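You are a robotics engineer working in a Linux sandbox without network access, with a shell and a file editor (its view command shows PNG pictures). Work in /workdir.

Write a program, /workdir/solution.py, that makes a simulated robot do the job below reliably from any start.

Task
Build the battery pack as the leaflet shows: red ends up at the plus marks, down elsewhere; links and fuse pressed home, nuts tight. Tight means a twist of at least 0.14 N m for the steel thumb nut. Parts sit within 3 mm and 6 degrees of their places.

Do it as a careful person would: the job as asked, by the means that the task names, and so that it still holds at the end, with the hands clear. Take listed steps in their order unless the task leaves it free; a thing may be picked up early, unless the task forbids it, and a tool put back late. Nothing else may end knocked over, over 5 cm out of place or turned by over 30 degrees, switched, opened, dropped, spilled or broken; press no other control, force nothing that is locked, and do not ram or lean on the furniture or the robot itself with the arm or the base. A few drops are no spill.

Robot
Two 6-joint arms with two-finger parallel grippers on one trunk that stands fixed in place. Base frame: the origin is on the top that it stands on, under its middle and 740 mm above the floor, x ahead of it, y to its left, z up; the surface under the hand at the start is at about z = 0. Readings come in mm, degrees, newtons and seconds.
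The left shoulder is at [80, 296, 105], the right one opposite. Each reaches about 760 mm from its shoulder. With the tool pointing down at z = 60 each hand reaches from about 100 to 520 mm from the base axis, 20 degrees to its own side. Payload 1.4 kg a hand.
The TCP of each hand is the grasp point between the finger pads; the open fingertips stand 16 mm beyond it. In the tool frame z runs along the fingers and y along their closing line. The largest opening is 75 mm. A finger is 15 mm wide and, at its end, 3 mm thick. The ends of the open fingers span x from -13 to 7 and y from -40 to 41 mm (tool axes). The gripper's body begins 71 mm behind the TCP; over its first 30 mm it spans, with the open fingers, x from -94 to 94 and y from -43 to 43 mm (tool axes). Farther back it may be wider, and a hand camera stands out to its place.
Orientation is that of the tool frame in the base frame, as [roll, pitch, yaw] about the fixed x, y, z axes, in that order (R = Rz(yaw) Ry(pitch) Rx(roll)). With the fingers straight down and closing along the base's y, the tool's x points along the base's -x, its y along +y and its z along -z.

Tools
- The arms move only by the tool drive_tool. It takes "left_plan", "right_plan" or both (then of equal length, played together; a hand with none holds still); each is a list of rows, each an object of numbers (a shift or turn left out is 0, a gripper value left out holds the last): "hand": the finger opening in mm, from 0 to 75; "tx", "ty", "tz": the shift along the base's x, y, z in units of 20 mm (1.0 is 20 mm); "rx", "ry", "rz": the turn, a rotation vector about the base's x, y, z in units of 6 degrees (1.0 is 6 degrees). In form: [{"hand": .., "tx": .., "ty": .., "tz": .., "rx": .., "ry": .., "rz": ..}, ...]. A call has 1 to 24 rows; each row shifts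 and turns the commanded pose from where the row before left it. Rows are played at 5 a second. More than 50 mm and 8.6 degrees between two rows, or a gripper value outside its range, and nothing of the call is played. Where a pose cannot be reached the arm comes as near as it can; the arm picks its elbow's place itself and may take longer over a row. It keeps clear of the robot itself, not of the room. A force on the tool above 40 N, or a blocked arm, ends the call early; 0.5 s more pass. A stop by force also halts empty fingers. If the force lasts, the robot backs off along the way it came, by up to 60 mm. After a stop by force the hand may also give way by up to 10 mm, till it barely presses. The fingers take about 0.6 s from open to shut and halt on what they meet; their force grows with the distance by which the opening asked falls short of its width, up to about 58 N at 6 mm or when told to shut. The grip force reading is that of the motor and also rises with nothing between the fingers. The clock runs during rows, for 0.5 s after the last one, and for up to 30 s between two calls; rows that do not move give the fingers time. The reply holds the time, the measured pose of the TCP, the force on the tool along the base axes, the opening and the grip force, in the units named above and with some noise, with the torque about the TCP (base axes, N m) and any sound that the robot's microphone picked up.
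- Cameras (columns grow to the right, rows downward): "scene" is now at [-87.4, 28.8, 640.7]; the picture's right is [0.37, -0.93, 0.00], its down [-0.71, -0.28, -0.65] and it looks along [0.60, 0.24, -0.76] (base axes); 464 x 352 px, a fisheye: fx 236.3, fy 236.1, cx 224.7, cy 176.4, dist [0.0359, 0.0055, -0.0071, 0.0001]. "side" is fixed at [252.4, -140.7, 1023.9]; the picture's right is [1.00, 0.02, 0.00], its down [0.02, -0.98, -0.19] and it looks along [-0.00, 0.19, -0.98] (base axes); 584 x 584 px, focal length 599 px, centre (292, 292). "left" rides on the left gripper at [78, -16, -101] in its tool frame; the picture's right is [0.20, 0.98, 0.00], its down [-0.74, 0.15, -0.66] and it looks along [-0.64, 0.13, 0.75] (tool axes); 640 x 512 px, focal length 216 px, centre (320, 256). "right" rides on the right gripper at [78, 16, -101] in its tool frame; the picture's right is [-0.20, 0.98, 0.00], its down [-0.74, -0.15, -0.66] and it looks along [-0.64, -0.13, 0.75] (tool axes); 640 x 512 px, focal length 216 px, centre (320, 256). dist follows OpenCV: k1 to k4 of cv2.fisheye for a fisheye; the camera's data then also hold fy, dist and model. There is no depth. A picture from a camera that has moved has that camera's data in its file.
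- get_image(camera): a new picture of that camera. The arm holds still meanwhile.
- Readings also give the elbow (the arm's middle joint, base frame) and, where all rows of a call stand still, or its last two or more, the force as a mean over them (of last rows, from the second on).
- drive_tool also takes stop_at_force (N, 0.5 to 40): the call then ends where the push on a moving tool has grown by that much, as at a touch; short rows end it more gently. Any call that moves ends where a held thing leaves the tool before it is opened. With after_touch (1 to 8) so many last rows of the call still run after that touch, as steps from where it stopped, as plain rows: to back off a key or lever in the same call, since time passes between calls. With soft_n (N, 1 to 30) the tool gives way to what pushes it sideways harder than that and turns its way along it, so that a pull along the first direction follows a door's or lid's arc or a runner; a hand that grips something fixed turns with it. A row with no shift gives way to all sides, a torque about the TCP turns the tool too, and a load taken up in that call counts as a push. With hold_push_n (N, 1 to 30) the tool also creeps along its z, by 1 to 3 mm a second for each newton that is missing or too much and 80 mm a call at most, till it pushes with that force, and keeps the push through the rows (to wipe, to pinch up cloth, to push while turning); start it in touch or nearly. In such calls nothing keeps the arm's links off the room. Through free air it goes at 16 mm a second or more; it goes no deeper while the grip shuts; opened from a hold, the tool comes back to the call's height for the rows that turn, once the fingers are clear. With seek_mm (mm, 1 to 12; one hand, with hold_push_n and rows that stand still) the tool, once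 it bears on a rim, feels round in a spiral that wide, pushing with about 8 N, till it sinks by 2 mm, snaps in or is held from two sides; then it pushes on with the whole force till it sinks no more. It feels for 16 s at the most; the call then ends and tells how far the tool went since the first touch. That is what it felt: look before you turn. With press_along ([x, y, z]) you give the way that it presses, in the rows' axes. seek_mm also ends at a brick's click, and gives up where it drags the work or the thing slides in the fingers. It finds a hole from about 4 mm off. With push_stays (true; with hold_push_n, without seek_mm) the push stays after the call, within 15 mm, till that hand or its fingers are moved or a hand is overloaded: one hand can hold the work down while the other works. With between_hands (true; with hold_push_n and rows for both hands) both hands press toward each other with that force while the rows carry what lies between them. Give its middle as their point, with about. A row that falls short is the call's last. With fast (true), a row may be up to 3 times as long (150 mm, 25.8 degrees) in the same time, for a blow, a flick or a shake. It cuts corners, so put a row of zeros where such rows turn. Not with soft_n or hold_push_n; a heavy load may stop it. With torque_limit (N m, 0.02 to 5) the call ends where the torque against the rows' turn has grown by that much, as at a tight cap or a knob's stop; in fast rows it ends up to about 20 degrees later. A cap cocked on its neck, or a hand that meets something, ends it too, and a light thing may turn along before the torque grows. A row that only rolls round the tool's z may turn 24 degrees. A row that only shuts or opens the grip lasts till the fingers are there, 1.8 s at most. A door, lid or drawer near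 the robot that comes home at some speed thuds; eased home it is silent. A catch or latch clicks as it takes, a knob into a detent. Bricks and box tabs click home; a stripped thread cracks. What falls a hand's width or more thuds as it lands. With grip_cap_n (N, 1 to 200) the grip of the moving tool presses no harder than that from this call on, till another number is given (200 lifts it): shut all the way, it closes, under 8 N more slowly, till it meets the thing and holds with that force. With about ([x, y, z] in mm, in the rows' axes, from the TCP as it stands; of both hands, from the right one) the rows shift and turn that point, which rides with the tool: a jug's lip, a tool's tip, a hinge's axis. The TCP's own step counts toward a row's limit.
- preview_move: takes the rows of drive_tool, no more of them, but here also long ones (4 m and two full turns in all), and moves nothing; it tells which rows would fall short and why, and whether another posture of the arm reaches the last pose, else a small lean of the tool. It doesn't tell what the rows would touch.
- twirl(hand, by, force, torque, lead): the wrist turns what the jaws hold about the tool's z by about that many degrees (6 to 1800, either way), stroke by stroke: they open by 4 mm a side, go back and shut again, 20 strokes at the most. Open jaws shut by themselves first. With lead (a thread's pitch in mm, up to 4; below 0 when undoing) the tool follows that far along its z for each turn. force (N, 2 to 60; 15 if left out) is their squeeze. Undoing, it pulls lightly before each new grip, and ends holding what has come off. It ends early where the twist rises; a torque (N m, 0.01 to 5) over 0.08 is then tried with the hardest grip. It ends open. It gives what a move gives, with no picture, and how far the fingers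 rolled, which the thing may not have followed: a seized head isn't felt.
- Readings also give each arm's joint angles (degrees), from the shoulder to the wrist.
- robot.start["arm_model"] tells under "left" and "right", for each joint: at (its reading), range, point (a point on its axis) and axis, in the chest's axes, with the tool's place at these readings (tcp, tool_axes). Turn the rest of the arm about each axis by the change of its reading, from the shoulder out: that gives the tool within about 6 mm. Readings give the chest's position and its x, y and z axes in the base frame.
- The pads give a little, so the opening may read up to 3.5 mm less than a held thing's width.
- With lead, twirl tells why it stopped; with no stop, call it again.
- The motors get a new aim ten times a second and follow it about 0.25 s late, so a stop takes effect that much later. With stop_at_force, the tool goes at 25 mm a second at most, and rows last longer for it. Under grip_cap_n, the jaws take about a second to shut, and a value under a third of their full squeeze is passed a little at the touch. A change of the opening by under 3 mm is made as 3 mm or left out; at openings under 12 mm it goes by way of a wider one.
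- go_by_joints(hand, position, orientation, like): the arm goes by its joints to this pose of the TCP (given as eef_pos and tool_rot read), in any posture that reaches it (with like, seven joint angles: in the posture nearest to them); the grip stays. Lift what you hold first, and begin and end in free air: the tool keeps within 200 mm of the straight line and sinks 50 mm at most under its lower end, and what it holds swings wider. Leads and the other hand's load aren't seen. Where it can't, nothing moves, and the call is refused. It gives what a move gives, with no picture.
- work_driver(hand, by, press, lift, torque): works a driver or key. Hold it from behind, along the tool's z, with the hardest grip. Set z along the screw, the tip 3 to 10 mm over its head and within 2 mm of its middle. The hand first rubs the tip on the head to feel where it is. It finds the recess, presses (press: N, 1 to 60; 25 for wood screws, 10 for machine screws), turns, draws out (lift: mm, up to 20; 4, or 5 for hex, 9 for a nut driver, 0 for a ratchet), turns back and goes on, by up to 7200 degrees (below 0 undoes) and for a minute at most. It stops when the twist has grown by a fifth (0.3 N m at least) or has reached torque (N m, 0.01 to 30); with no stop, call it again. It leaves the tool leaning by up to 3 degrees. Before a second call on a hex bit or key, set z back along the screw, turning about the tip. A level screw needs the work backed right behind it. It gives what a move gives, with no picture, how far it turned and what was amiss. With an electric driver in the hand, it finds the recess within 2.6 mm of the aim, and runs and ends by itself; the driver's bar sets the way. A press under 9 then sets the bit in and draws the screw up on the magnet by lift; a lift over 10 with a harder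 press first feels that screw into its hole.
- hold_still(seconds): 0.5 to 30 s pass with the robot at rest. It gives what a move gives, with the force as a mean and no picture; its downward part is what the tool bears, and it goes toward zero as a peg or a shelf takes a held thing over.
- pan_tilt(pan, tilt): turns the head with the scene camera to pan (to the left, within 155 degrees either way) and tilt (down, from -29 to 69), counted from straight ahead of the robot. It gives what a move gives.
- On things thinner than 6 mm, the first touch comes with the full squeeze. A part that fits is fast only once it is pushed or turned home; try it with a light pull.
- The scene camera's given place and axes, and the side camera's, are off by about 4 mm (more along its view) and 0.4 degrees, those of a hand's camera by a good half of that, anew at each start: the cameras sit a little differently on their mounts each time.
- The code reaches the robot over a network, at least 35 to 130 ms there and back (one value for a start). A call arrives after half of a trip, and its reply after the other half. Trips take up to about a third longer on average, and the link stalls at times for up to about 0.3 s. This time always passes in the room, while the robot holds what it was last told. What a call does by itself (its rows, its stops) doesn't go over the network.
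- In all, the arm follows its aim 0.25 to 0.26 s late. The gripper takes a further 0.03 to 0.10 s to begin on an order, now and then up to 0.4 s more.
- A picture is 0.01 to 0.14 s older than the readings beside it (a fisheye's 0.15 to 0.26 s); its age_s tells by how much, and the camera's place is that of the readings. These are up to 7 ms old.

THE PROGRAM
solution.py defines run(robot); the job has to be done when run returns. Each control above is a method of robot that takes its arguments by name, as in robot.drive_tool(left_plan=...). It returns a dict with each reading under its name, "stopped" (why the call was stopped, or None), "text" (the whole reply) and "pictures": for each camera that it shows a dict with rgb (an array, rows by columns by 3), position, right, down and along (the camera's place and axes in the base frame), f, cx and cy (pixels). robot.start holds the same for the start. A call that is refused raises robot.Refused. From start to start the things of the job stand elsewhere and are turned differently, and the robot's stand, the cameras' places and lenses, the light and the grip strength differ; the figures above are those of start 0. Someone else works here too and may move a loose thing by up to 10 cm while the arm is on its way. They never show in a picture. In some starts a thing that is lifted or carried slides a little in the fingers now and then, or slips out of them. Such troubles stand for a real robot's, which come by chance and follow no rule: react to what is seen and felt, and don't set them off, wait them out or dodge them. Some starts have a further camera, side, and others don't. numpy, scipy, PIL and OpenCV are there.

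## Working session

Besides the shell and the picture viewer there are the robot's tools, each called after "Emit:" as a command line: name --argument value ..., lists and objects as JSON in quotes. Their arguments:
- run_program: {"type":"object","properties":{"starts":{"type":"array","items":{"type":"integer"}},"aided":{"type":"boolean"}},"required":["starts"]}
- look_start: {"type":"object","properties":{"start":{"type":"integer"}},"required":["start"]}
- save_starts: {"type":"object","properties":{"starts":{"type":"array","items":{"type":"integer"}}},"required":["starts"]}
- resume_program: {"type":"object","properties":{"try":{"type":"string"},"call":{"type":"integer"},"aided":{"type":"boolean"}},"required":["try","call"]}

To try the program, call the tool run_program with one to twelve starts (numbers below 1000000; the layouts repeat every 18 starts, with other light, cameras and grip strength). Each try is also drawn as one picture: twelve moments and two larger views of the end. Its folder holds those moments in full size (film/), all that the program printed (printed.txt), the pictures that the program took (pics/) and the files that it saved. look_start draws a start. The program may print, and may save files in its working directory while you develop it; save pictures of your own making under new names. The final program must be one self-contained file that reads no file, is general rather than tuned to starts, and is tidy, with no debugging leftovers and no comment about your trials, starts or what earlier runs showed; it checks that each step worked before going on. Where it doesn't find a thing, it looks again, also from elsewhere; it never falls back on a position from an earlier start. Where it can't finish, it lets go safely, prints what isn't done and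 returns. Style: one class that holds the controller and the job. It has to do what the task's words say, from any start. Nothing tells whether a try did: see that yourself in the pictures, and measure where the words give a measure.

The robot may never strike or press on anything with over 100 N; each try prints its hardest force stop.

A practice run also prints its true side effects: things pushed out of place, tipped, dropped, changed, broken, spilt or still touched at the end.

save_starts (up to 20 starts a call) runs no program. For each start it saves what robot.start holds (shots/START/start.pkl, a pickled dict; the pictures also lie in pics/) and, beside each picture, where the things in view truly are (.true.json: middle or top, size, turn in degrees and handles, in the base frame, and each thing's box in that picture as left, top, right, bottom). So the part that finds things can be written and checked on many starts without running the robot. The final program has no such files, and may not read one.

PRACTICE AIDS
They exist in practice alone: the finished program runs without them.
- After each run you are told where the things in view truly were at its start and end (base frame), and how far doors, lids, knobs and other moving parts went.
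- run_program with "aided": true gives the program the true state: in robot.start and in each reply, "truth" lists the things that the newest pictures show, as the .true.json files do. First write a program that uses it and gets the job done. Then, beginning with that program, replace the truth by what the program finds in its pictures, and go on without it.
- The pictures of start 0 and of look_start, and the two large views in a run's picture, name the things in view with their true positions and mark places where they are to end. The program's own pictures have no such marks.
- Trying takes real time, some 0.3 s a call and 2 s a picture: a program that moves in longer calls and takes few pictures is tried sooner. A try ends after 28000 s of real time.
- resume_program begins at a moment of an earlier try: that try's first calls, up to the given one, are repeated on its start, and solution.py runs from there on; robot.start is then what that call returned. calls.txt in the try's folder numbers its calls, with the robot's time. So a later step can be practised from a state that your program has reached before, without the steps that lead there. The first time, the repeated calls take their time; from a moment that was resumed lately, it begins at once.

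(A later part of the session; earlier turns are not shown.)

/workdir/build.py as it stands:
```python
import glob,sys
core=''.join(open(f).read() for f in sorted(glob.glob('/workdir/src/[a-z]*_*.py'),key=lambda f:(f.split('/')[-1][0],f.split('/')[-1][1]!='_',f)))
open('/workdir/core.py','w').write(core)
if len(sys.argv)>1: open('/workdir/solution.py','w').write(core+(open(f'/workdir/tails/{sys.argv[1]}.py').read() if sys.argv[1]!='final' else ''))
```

```bash
cd /workdir && cat src/e4_handle.py
```

```text
    # ------------------------------------------------------------ keeping track of parts

    def fit_to(self, part, frame, doubts, views, guesses=()):
        others = self.landmarks() + self.scenery() + self.resting(part)
        return refit(part.kind, frame, doubts, views, others, self.random, guesses)

    def standing(self, part, frame, views):
        """The fit of a part that should stand at a pose in the pack, with whether it does or clearly does not.

        A part that has yet to be pressed or turned home may stand higher.
        """
        play = FITS[part.kind].entry * (part.kind in FASTENED)
        raised = [moved(frame, height * UP) for height in np.arange(2, play, 2)]
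        doubts = [level_doubt(frame, 0.5, 1, 1, 1), level_doubt(frame, 0.6, 5, 3, 2)]
        found = self.fit_to(part, frame, doubts, views, raised)
        miss = found.frame[:3, 3] - frame[:3, 3]
        found.height = np.clip(miss[2], 0, play)
        near = np.linalg.norm(miss - found.height * UP) < 3.5 and found.frame[:3, 2] @ frame[:3, 2] > 0.96
        near = near and (part.kind != "board" or apart(found.frame, frame)[1] < 16)
        found.right = near and found.good and max(found.score, found.merit * (part.kind in LATCHED)) > 0.5
        found.wrong = found.absent or found.good and not near
        return found

    def sight(self, part, view, least=0.0):
        """Fits a part anew to a fresh view of an empty hand, with this merit at least; returns how it moved."""
        frame, level = part.frame, (0.25, 0.25) if part.flat else (0.8, 2)
        doubts = [doubt(slack / 2, slack / 3) if part.hand else level_doubt(frame, slack, *level, 2 * slack)
                  for slack in (1.5, 5)]
        found = self.fit_to(part, frame, doubts, [view])
        if not part.hand and (found.merit < least or found.absent and not found.good):
            raise Lost(part, "the %s is not seen as it was thought to lie" % part.kind)
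        if found.good:
            part.frame = found.frame
        if part.hand and apart(frame, part.frame)[1] > 60:
            part.in_hand = part.in_hand @ inverse(frame) @ part.frame
        return part.frame @ inverse(frame)

    def follow_load(self, hand, views, slack):
        """Fits the part in a hand to views, and notes if it may have slid between the pads by more than the slack."""
        part, tool = self.arms[hand].part, self.tool(hand)
        doubts = [carry_cover(doubt(slide, 0.2, slide, 0.3, 2 * slide, 0.3), pose(-PAD_MIDDLE) @ part.in_hand)
                  for slide in (slack, 3.5, 11)]
        sunk = [tool @ moved(part.in_hand, -depth * unit(tool[2, :3] * (1, 0, 1))) for depth in (3, 6, 9, 12)]
        found = self.fit_to(part, tool @ part.in_hand, doubts, views, sunk)
        part.slid = not found.good or len(views) == 1 and (part.slid or found.far)
        if found.good:
            part.in_hand = inverse(tool) @ found.frame

    def check_hold(self, hand):
        """Raises a setback if the hand has lost its part."""
        arm = self.arms[hand]
        part = arm.part
        if not holds(arm.width, part.grip):
            part.frame, part.hand, arm.part = self.tool(hand) @ part.in_hand, None, None
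            raise Lost(part, "the %s is not in the %s hand" % (part.kind, hand))

    def look_with_load(self, hand, slack=0.2):
        """Sees where a hand and its part are; with the other hand's camera too, if that one watches."""
        self.check_hold(hand)
        views = [self.look(each) for each in (hand, OTHER[hand]) if each in (hand, self.watcher)]
        self.follow_load(hand, [view for view in views if view.sure or view.hand == hand], slack)

    def watch(self, hand, frame):
        """Lets the other hand watch, from another side, how the part in a hand goes down to a pose."""
        arm, tool = self.arms[hand], self.tool(hand)
        point = apply(tool @ arm.part.in_hand, lower_end(arm.part.form, frame))
        arm.ahead = [self.aimed(hand, self.tool_over(hand, frame, height)) for height in (0, HOVER / 2, HOVER)]
        with contextlib.suppress(Setback):
            if self.look_at(OTHER[hand], point, 160, [unit((tool @ arm.mount)[:3, 3] - point), -tool[:3, 2]]):
                self.watcher = OTHER[hand]
        arm.ahead = []
        self.look_with_load(hand, 1.5)

    def close_views(self, point, count):
        views = []
        for hand in sorted(HANDS, key=lambda hand: abs(apply(self.world, point)[1] - ARM_FOOT[hand][1])):
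            with contextlib.suppress(Setback):
                self.park(OTHER[hand])
                while len(views) < count:
                    view = self.look_at(hand, point, 150, [unit(view.frame[:3, 3] - point) for view in views])
                    if view is None:
                        break
                    views.append(view)
            if len(views) == count:
                break
        return views

    def find_again(self, part, goals):
        """Looks for a part in the places that it may have slipped into, where it was, about there and everywhere."""
        point = apply(part.frame, middle_of(part.form))
        point[2] = min(point[2], 40 if distance_to(self.base, point[None] * (1, 1, 0))[0] > 15 else 112)
        views = self.close_views(point, 3)
        near = [goal for goal in goals if goal.part is None and np.hypot(*(goal.frame[:2, 3] - point[:2])) < 70]
        for goal in near if views else []:
            found = self.standing(part, goal.frame, views)
            if found.right and max(found.score, found.merit) > 0.6:
                return self.assign(part, goal, part.kind not in FASTENED, found.height)
        known = [other for other in self.parts if other is not part]
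        for more in (0, 8, 20):
            views += self.survey(more, point if more < 20 else None) if more else []
            self.parts = list(known)
            self.detect(views, [part.kind], rechecked=True)
            if not all(found.doubtful for found in self.parts[len(known):]):
                return

    # ------------------------------------------------------------ taking and leaving parts

    def set_width(self, hand, width):
        """Sets the opening of a hand; returns why the fingers were stopped, if they were."""
        return self.drive(hand, [{"hand": float(min(width, OPEN))}])

    def withdraw(self, hand, distance, way=UP):
        """Moves the tool straight away, by less if the arm does not reach; returns whether its load held it back."""
        for share in (1, 0.6, 0.3):
            with contextlib.suppress(Setback):
                aim = moved(self.tool(hand), share * distance * way)
                short = self.slide(hand, aim, 14) != OUT_OF_REACH and apart(self.tool(hand), aim)[0] > 11
                if short and not self.arms[hand].part:
                    self.slide(hand, aim, 14)
                return short
        return False

    def safe_height(self, hand, tool, width):
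        """The height over a pose at which the open hand, brought there by its joints alone, will meet nothing."""
        heights = np.arange(HOVER, 3 * HOVER, 8)
        q = self.postures(hand, np.array([moved(tool, height * UP) for height in heights]))
        gaps = np.minimum(self.gaps(hand, q, width, self.obstacles()), 7)
        return heights[np.argmax(gaps * np.cumprod((gaps > 0.5) & (joint_room(q, width) > 2)))]

    def close_in(self, hand, part, grip, planned, way):
        """Comes at a part from this side, aiming by the hand's camera, and shuts; returns its pose in the tool."""
        tool, width = planned, min(OPEN, grip.width + PICK_GAP)
        hover = self.safe_height(hand, tool, width) if way is UP else HOVER
        self.travel(hand, self.posture(hand, moved(tool, hover * way)), width)
        try:
            for distance in (14, 0, 0):
                tool = self.sight(part, self.look(hand), 0.58 if distance and not part.rechecked else 0) @ tool
                if far_off(tool, planned):
                    raise Setback("the %s lies a little elsewhere" % part.kind)
                if distance:
                    self.settle(hand, moved(tool, hover * way), 2.0, 5.0 if way is UP else 2.0)
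                across, along = (1.2, 3.0 if way is UP else 1.2) if distance else (0.7, 0.7)
                if self.settle(hand, moved(tool, distance * way), across, along):
                    raise Setback("the way to the %s is blocked" % part.kind)
            stopped = self.set_width(hand, 0)
            if "force" in (stopped or "") or not holds(self.arms[hand].width, grip):
                self.set_width(hand, grip.width + PICK_GAP)
                raise Lost(part, "the %s hand missed the %s" % (hand, part.kind))
        except Setback:
            self.withdraw(hand, hover - np.dot(self.tool(hand)[:3, 3] - tool[:3, 3], way), way)
            raise
        return untwist(twist(inverse(self.tool(hand)) @ tool) * IN_PADS) @ inverse(grip.tool)

    def pick(self, move):
        hand, part = move.hand, move.part
        self.park(OTHER[hand])
        part.in_hand = self.close_in(hand, part, move.grip, move.tool, UP)
        self.arms[hand].part, part.hand, part.grip, part.slid = part, hand, move.grip, not part.flat
        self.look_with_load(hand, 0.7)
        low, first = self.tool(hand), part.in_hand
        if part.kind == "holder" and apart(part.frame, shift(z=SHOULDER))[0] < 12:
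            for height in (6, 14, 24):
                self.sink(hand, low @ first, height)
        stuck = self.withdraw(hand, HOVER)
        self.look_with_load(hand, 0.5)
        if stuck:
            self.drive(hand, [{"tz": -HOVER / 80}] * 3)
            self.slide(hand, low)
            self.let_go(hand, PICK_GAP)
            raise Lost(part, "the %s is stuck" % part.kind)

    def shove(self, move):
        """Pushes a part along with the shut fingertips; it has to be found again after that."""
        hand, part = move.hand, move.part
        self.park(OTHER[hand])
        self.travel(hand, self.posture(hand, moved(move.tool, HOVER * UP)), 0)
        for step in [HOVER * UP, 12 * UP, *np.linspace(0, SHOVE, 6)[:, None] * move.way]:
            self.look(hand)
            if self.settle(hand, moved(move.tool, step), 1.5, 0.8):
                break
        self.withdraw(hand, HOVER)
        part.frame = moved(part.frame, step * (0.8, 0.8, 0))
        raise Lost(part, "the %s had to be pushed out of its spot" % part.kind)

    def carry(self, hand, tool, frame=None):
        """Takes a loaded hand to a tool pose; a part that is to go down to a pose from there is watched as needed."""
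        part = self.arms[hand].part
        planned = part.in_hand
        self.travel(hand, self.posture(hand, tool))
        self.look_with_load(hand)
        if frame is not None and (part.slid or part.kind == "fuse"):
            self.watch(hand, frame)
        if far_off(inverse(part.in_hand), inverse(planned)):
            raise Setback("the %s has slid in the %s hand" % (part.kind, hand))

    def hand_over(self, move):
        """Holds a part out in the air for the other hand, which takes it from another side."""
        giver, taker, part = move.hand, OTHER[move.hand], move.part
        self.carry(giver, move.tool)
        part.frame, part.regrips = self.tool(giver) @ part.in_hand, part.regrips + 1
        tool = part.frame @ move.taking
        part.in_hand = self.close_in(taker, part, move.grip, tool, -tool[:3, 2])
        self.set_width(giver, part.grip.width + PICK_GAP)
        self.arms[giver].part, self.arms[taker].part, part.hand, part.grip = None, part, taker, move.grip
        self.withdraw(giver, HOVER, -self.tool(giver)[:3, 2])
        self.park(giver)
        self.look_with_load(taker, 0.7)

    def let_go(self, hand, gap):
        arm = self.arms[hand]
        part = arm.part
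        part.frame, part.hand, arm.part = self.tool(hand) @ part.in_hand, None, None
        self.set_width(hand, part.grip.width + gap)
        self.withdraw(hand, HOVER)

    def tool_over(self, hand, frame, height):
        """The pose of the tool that holds its part this high over a pose."""
        return moved(frame @ inverse(self.arms[hand].part.in_hand), height * UP)

    def load_miss(self, hand, frame):
        """How far the lowest end of the part in a hand is from where it is at this pose."""
        part = self.arms[hand].part
        end = lower_end(part.form, frame)
        return apply(self.tool(hand) @ part.in_hand, end) - apply(frame, end)

    def line_up(self, hand, frame, height, across):
        """Brings the part in a hand this high over a pose and this near across; returns whether the way was free."""
        part = self.arms[hand].part
        first = part.in_hand
        for _ in range(4):
            end = apply(part.in_hand, lower_end(part.form, frame))
            blocked = self.settle(hand, self.tool_over(hand, frame, height), across, 1.0, end)
            self.look_with_load(hand)
            miss = self.load_miss(hand, frame)
            if np.hypot(*miss[:2]) < 1.3 * across and abs(miss[2] - height) < 1.6:
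                break
            if blocked or far_off(inverse(part.in_hand), inverse(first)):
                return False
        return True

    def bring_over(self, hand, frame, height):
        self.park(OTHER[hand])
        self.carry(hand, self.tool_over(hand, frame, height), frame)

    def put_down(self, move):
        """Leaves the part in a hand on the table, to be gripped anew."""
        hand, part = move.hand, move.part
        frame = moved(move.tool @ part.in_hand, -DROP * UP)
        self.bring_over(hand, frame, HOVER + DROP)
        if not self.line_up(hand, frame, 5, 2.0) and move.rest is not None:
            self.withdraw(hand, HOVER)
            part.misjudged = True
            raise Setback("the %s cannot be put down so" % part.kind)
        self.slide(hand, self.tool_over(hand, frame, max(-1.0, self.load_miss(hand, frame)[2] - 8)), 3)
        self.let_go(hand, PICK_GAP)
        part.frame, part.flat, part.regrips = frame if move.rest is None else move.rest, True, part.regrips + 1
        part.rechecked = False
        if move.rest is None:
            raise Lost(part, "the %s was left as it hung" % part.kind)
        self.sight(part, self.look(hand))

    # ------------------------------------------------------------ fitting parts into the pack

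    def push(self, hand, frame, force, rows=8, **options):
        """Pushes the part in a hand straight down with this force; returns its height over its place then."""
        self.press(hand, force, rows, **options)
        self.look_with_load(hand)
        return self.load_miss(hand, frame)[2]

    def sink(self, hand, frame, height):
        """Eases the part in a hand toward this height over its place; returns the height that it has then."""
        self.slide(hand, self.tool_over(hand, frame, height), 3)
        self.look_with_load(hand)
        return self.load_miss(hand, frame)[2]

    def astray(self, hand, frame):
        """Whether a hand holds its part clearly beside its place."""
        pads = apply(self.tool(hand), PAD_MIDDLE) - apply(self.tool_over(hand, frame, 0), PAD_MIDDLE)
        return min(np.hypot(*miss[:2]) for miss in (pads, self.load_miss(hand, frame))) > 5.5

    def enter(self, hand, frame, fitting, reach):
        """Gets the part in a hand past the rim of its place, feeling this far round; returns whether it did."""
        latched, inside = self.arms[hand].part.kind in LATCHED, fitting.entry - fitting.bite
        if not self.line_up(hand, frame, fitting.entry + 2.5, 0.4):
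            return False
        height = self.sink(hand, frame, fitting.entry - 4.5)
        if height > inside and np.hypot(*self.load_miss(hand, frame)[:2]) > 2.5:
            self.withdraw(hand, 6)
            self.line_up(hand, frame, fitting.entry + 2, 0.5)
        elif latched and height > inside - 1.5:
            height = self.push(hand, frame, fitting.pushes[0])
        if height > inside - 1.5 * latched and not self.snaps:
            height = self.push(hand, frame, fitting.pushes[0], 2, seek_mm=reach)
            height -= (fitting.bite - 1.1) * (np.hypot(*self.load_miss(hand, frame)[:2]) < 1.2)
        return height <= inside and not self.astray(hand, frame)

    def press_home(self, hand, frame, fitting):
        """Takes the part in a hand from inside its rim down to its place; returns whether it may be let go there."""
        part = self.arms[hand].part
        latched, height = part.kind in LATCHED, self.load_miss(hand, frame)[2]
        while height > 6 and not latched:
            aim = max(height - 11, 2)
            height = self.sink(hand, frame, aim)
            if height > aim + 3:
                break
        for force in fitting.pushes:
            if self.snaps:
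                break
            height = self.push(hand, frame, force)
            if height < 1.5 and not latched:
                break
        upright = (self.tool(hand) @ part.in_hand)[:3, 2] @ frame[:3, 2] > 0.96
        return upright and not self.astray(hand, frame) and (latched or height < 4.5)

    def snap_home(self, hand, part, frame):
        """Presses with the shut fingertips on the middle of a part, then on its ends; returns whether it snaps home."""
        rotation = self.tool(hand)[:3, :3]
        tip = np.array([1.5 - np.clip(40 * rotation[2, 0], -4, 4), 0, TIP])
        self.set_width(hand, 0)
        for side in (0, 0.55, -0.55):
            tool = pose(apply(frame, part.form.most * (side, 0, 1)) - rotation @ tip, rotation)
            for height in (14, 8):
                self.settle(hand, moved(tool, height * UP), 0.5, 1.0, tip)
                self.look(hand)
            self.slide(hand, moved(tool, 2 * UP), 3)
            self.press(hand, 22 if side else 30, 12)
            self.withdraw(hand, HOVER)
            if self.snaps:
                break
        return self.snaps > 0

    def fit_in(self, move):
        """Feels the part in a hand into its place, presses or turns it home and lets go."""
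        hand, part, fitting = move.hand, move.part, FITS[move.part.kind]
        frame = move.tool @ part.in_hand
        for reach in (2.5, 3.5, 5):
            self.bring_over(hand, frame, fitting.rise)
            self.snaps = 0
            inside = self.enter(hand, frame, fitting, reach)
            if inside and (part.kind == "nut" or self.press_home(hand, frame, fitting)) or self.snaps:
                break
            self.withdraw(hand, fitting.rise - self.load_miss(hand, frame)[2])
            part.slid = True
        else:
            part.misjudged = True
            raise Setback("the %s does not go into its place" % part.kind)
        self.leave(hand, frame, move.goal)

    def leave(self, hand, frame, goal):
        """Lets go of the part in a hand at its goal, a nut after turning it home, and checks that it sits there."""
        part = self.arms[hand].part
        firm = self.tighten(hand, frame) if part.kind == "nut" else self.snaps > 0
        self.let_go(hand, RELEASE_GAP)
        found = self.standing(part, frame, [self.look(hand)])
        if not (firm or found.right or found.wrong):
            views = self.close_views(apply(frame, middle_of(part.form)), 3)
            found = self.standing(part, frame, views or [self.look(hand)])
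        if not (firm or found.right) and (found.wrong or found.count > 60 or part.kind in FASTENED):
            raise Lost(part, "the %s does not sit in its place" % part.kind)
        self.assign(part, goal, firm or part.kind not in FASTENED, found.height)

    def assign(self, part, goal, done, height=0.0):
        part.frame, part.flat = moved(goal.frame, (not done) * height * UP), False
        part.place, goal.part, goal.done = goal, part, done

    def unassign(self, part):
        part.place.part, part.place.done, part.place = None, False, None

    def fasten(self, goal):
        """Goes back to a part that stands in its place but is not fast, and presses or turns it home."""
        part, goal.tries, self.snaps = goal.part, goal.tries + 1, 0
        found = self.fitting_stances(part, goal.frame[None], grips(part.kind))
        if not np.isfinite(found.cost).any():
            raise Setback("no way to fasten the %s" % part.kind)
        k = found.cost.argmin()
        hand, tool, grip = HANDS[found.hand[k]], found.tool[k], grips(part.kind)[found.way[k]]
        self.barred.append(tool)
        self.park(OTHER[hand])
        if part.kind == "nut":
            part.in_hand = self.close_in(hand, part, grip, part.frame @ inverse(goal.frame) @ tool, UP)
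            self.arms[hand].part, part.hand, part.grip = part, hand, grip
            return self.leave(hand, tool @ inverse(grip.tool), goal)
        self.travel(hand, self.posture(hand, moved(tool, (HOVER + 6) * UP)), 20)
        if not self.standing(part, goal.frame, [self.look(hand)]).wrong and self.snap_home(hand, part, goal.frame):
            self.assign(part, goal, True)
        elif not self.standing(part, goal.frame, [self.look(hand)]).right:
            raise Lost(part, "the %s does not sit in its place" % part.kind)

    def roll_range(self, hand, frame, tool):
        """The rolls about a stud, from the most to the least, that the tool can make from this pose on a nut."""
        part, rolls = self.arms[hand].part, 7.5 * np.arange(-32, 33)
        tools = frame @ [spin(z=roll) for roll in rolls] @ inverse(frame) @ tool
        good = joint_room(self.postures(hand, moved(tools, 5 * UP))) > 1.5
        centres, radii = self.balls(hand, self.postures(hand, tools), part.grip.width + PICK_GAP)
        good &= clearance(centres, radii + 6 * (radii > 12), self.obstacles(part)) > 0.5
        good &= self.gaps(hand, self.postures(hand, tools), part.grip.width + PICK_GAP, []) > 8
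        ends = np.r_[-1, np.flatnonzero(~good & (rolls != 0)), len(rolls)]
        return rolls[ends[ends < 32].max() + 1:ends[ends > 32].min()][::-1]

    def roll(self, hand, frame, tool, rolls, pace=16, **options):
        """Turns the tool about a stud through these rolls; returns why it was stopped, if it was."""
        path = [self.aimed(hand, frame @ spin(z=roll) @ inverse(frame) @ tool) for roll in rolls]
        return self.follow(hand, path, pace, **options) if path else None

    def tighten(self, hand, frame):
        """Runs the nut in a hand down its stud, stroke by stroke; returns whether it is tight.

        Where a stroke ends on the torque, a slow one with a fresh grip and more torque has to end so too.
        """
        part, height, snug, stops = self.arms[hand].part, self.load_miss(hand, frame)[2], False, 0
        grip, tool = frame @ part.grip.usual, moved(self.tool(hand), -0.7 * UP)
        with contextlib.suppress(Setback):
            self.park(OTHER[hand], alone=True)
        rolls = self.roll_range(hand, frame, grip)

        def rolled():
            return rolls.mean() + angles(self.tool(hand)[:3, :3] @ (turn(rolls.mean() * UP) @ grip[:3, :3]).T)[2]

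        stroke = rolls[rolls < 0]
        for _ in range(50):
            start = rolled()
            stopped = self.roll(hand, frame, tool, stroke, 4 if snug else 16, torque_limit=TIGHT if snug else SNUG)
            height -= (start - rolled()) * PITCH / 360
            twisted = "torque" in (stopped or "")
            stops += twisted
            if twisted and height > 3:
                start, twisted = rolled(), False
                self.roll(hand, frame, tool, rolls[rolls > start][::-1])
                height += (rolled() - start) * PITCH / 360
            if twisted and snug or stops > 4 or height < -4:
                return twisted
            self.set_width(hand, part.grip.width + PICK_GAP)
            tool, snug = moved(grip, max(0, height) * UP), twisted
            self.roll(hand, frame, tool, rolls[rolls > rolled()][::-1])
            self.look(hand)
            with contextlib.suppress(Setback):
                self.settle(hand, frame @ spin(z=rolls[0]) @ inverse(frame) @ tool, 0.8, 0.8)
            self.set_width(hand, 0)
            if not holds(self.arms[hand].width, part.grip):
                break
            stroke = rolls[1:7 if snug else None]
        return False
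```

```bash
cd /workdir && python build.py final && awk 'length>120' solution.py | wc -l; python /tmp/u.py 2>&1 | tail; python -m pyflakes solution.py 2>&1 | head; timeout 500 python dry.py 0 2>&1 | tail -8; df -h /workdir | tail -1; du -sh runs; head -30 solution.py
```

```text
0
unused []
fields []
python3.13: No module named pyflakes
Lp0(4) Lx-62(4) R>19(-0) Rp35(5) Rx-61(4) L>9(-0) Rp40(5) Rx-55(4) L>19(-0) Lp0(5) Lx-54(4) R>19(0) The battery pack is built.
Lp9(2) L>10(1) The battery pack is built.
Rp20(5) Rx60(4) L>10(-0) Rp20(5) Rx51(4) L>9(-0) Lp21(5) Lx-35(4) R>9(0) Rp-30(8) Rx-47(5) L>10(0) The battery pack is built.
Rp19(2) R>19(1) Rp-10(6) Rv-10(5) Lp10(2) L>10(-0) The battery pack is built.
Rp14(7) Rv9(6) Lp19(2) L>20(-0) The battery pack is built.
Lp9(3) L>10(2) Rp9(3) R>9(2) The battery pack is built.
Rp0(6) Rx-49(5) L>19(0) The battery pack is built.
0 sim 1299 calls 531 cpu 59
/dev/vda        252G   24G   58G  29% /
22G	runs
"""Builds the battery pack of the leaflet with two arms and their hand cameras.

Lengths are in mm and angles in degrees; a pose is a 4 x 4 matrix. The "world" frame has
its origin on the table under the middle of the pack's base, with y along the pack.
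"""
import contextlib
import functools
import heapq
import itertools
from types import SimpleNamespace

import cv2
import numpy as np
from scipy.spatial.transform import Rotation

HANDS = ("left", "right")
OTHER = {"left": "right", "right": "left"}
UP = np.array([0.0, 0.0, 1.0])


# ---------------------------------------------------------------- poses

def turn(vector):
    """Rotation matrix of a rotation vector in degrees."""
    return cv2.Rodrigues(np.radians(np.asarray(vector, float)))[0]


def angles(rotation):
    """Rotation vector, in degrees, of a rotation matrix."""
    return Rotation.from_matrix(rotation).as_rotvec(degrees=True)
```

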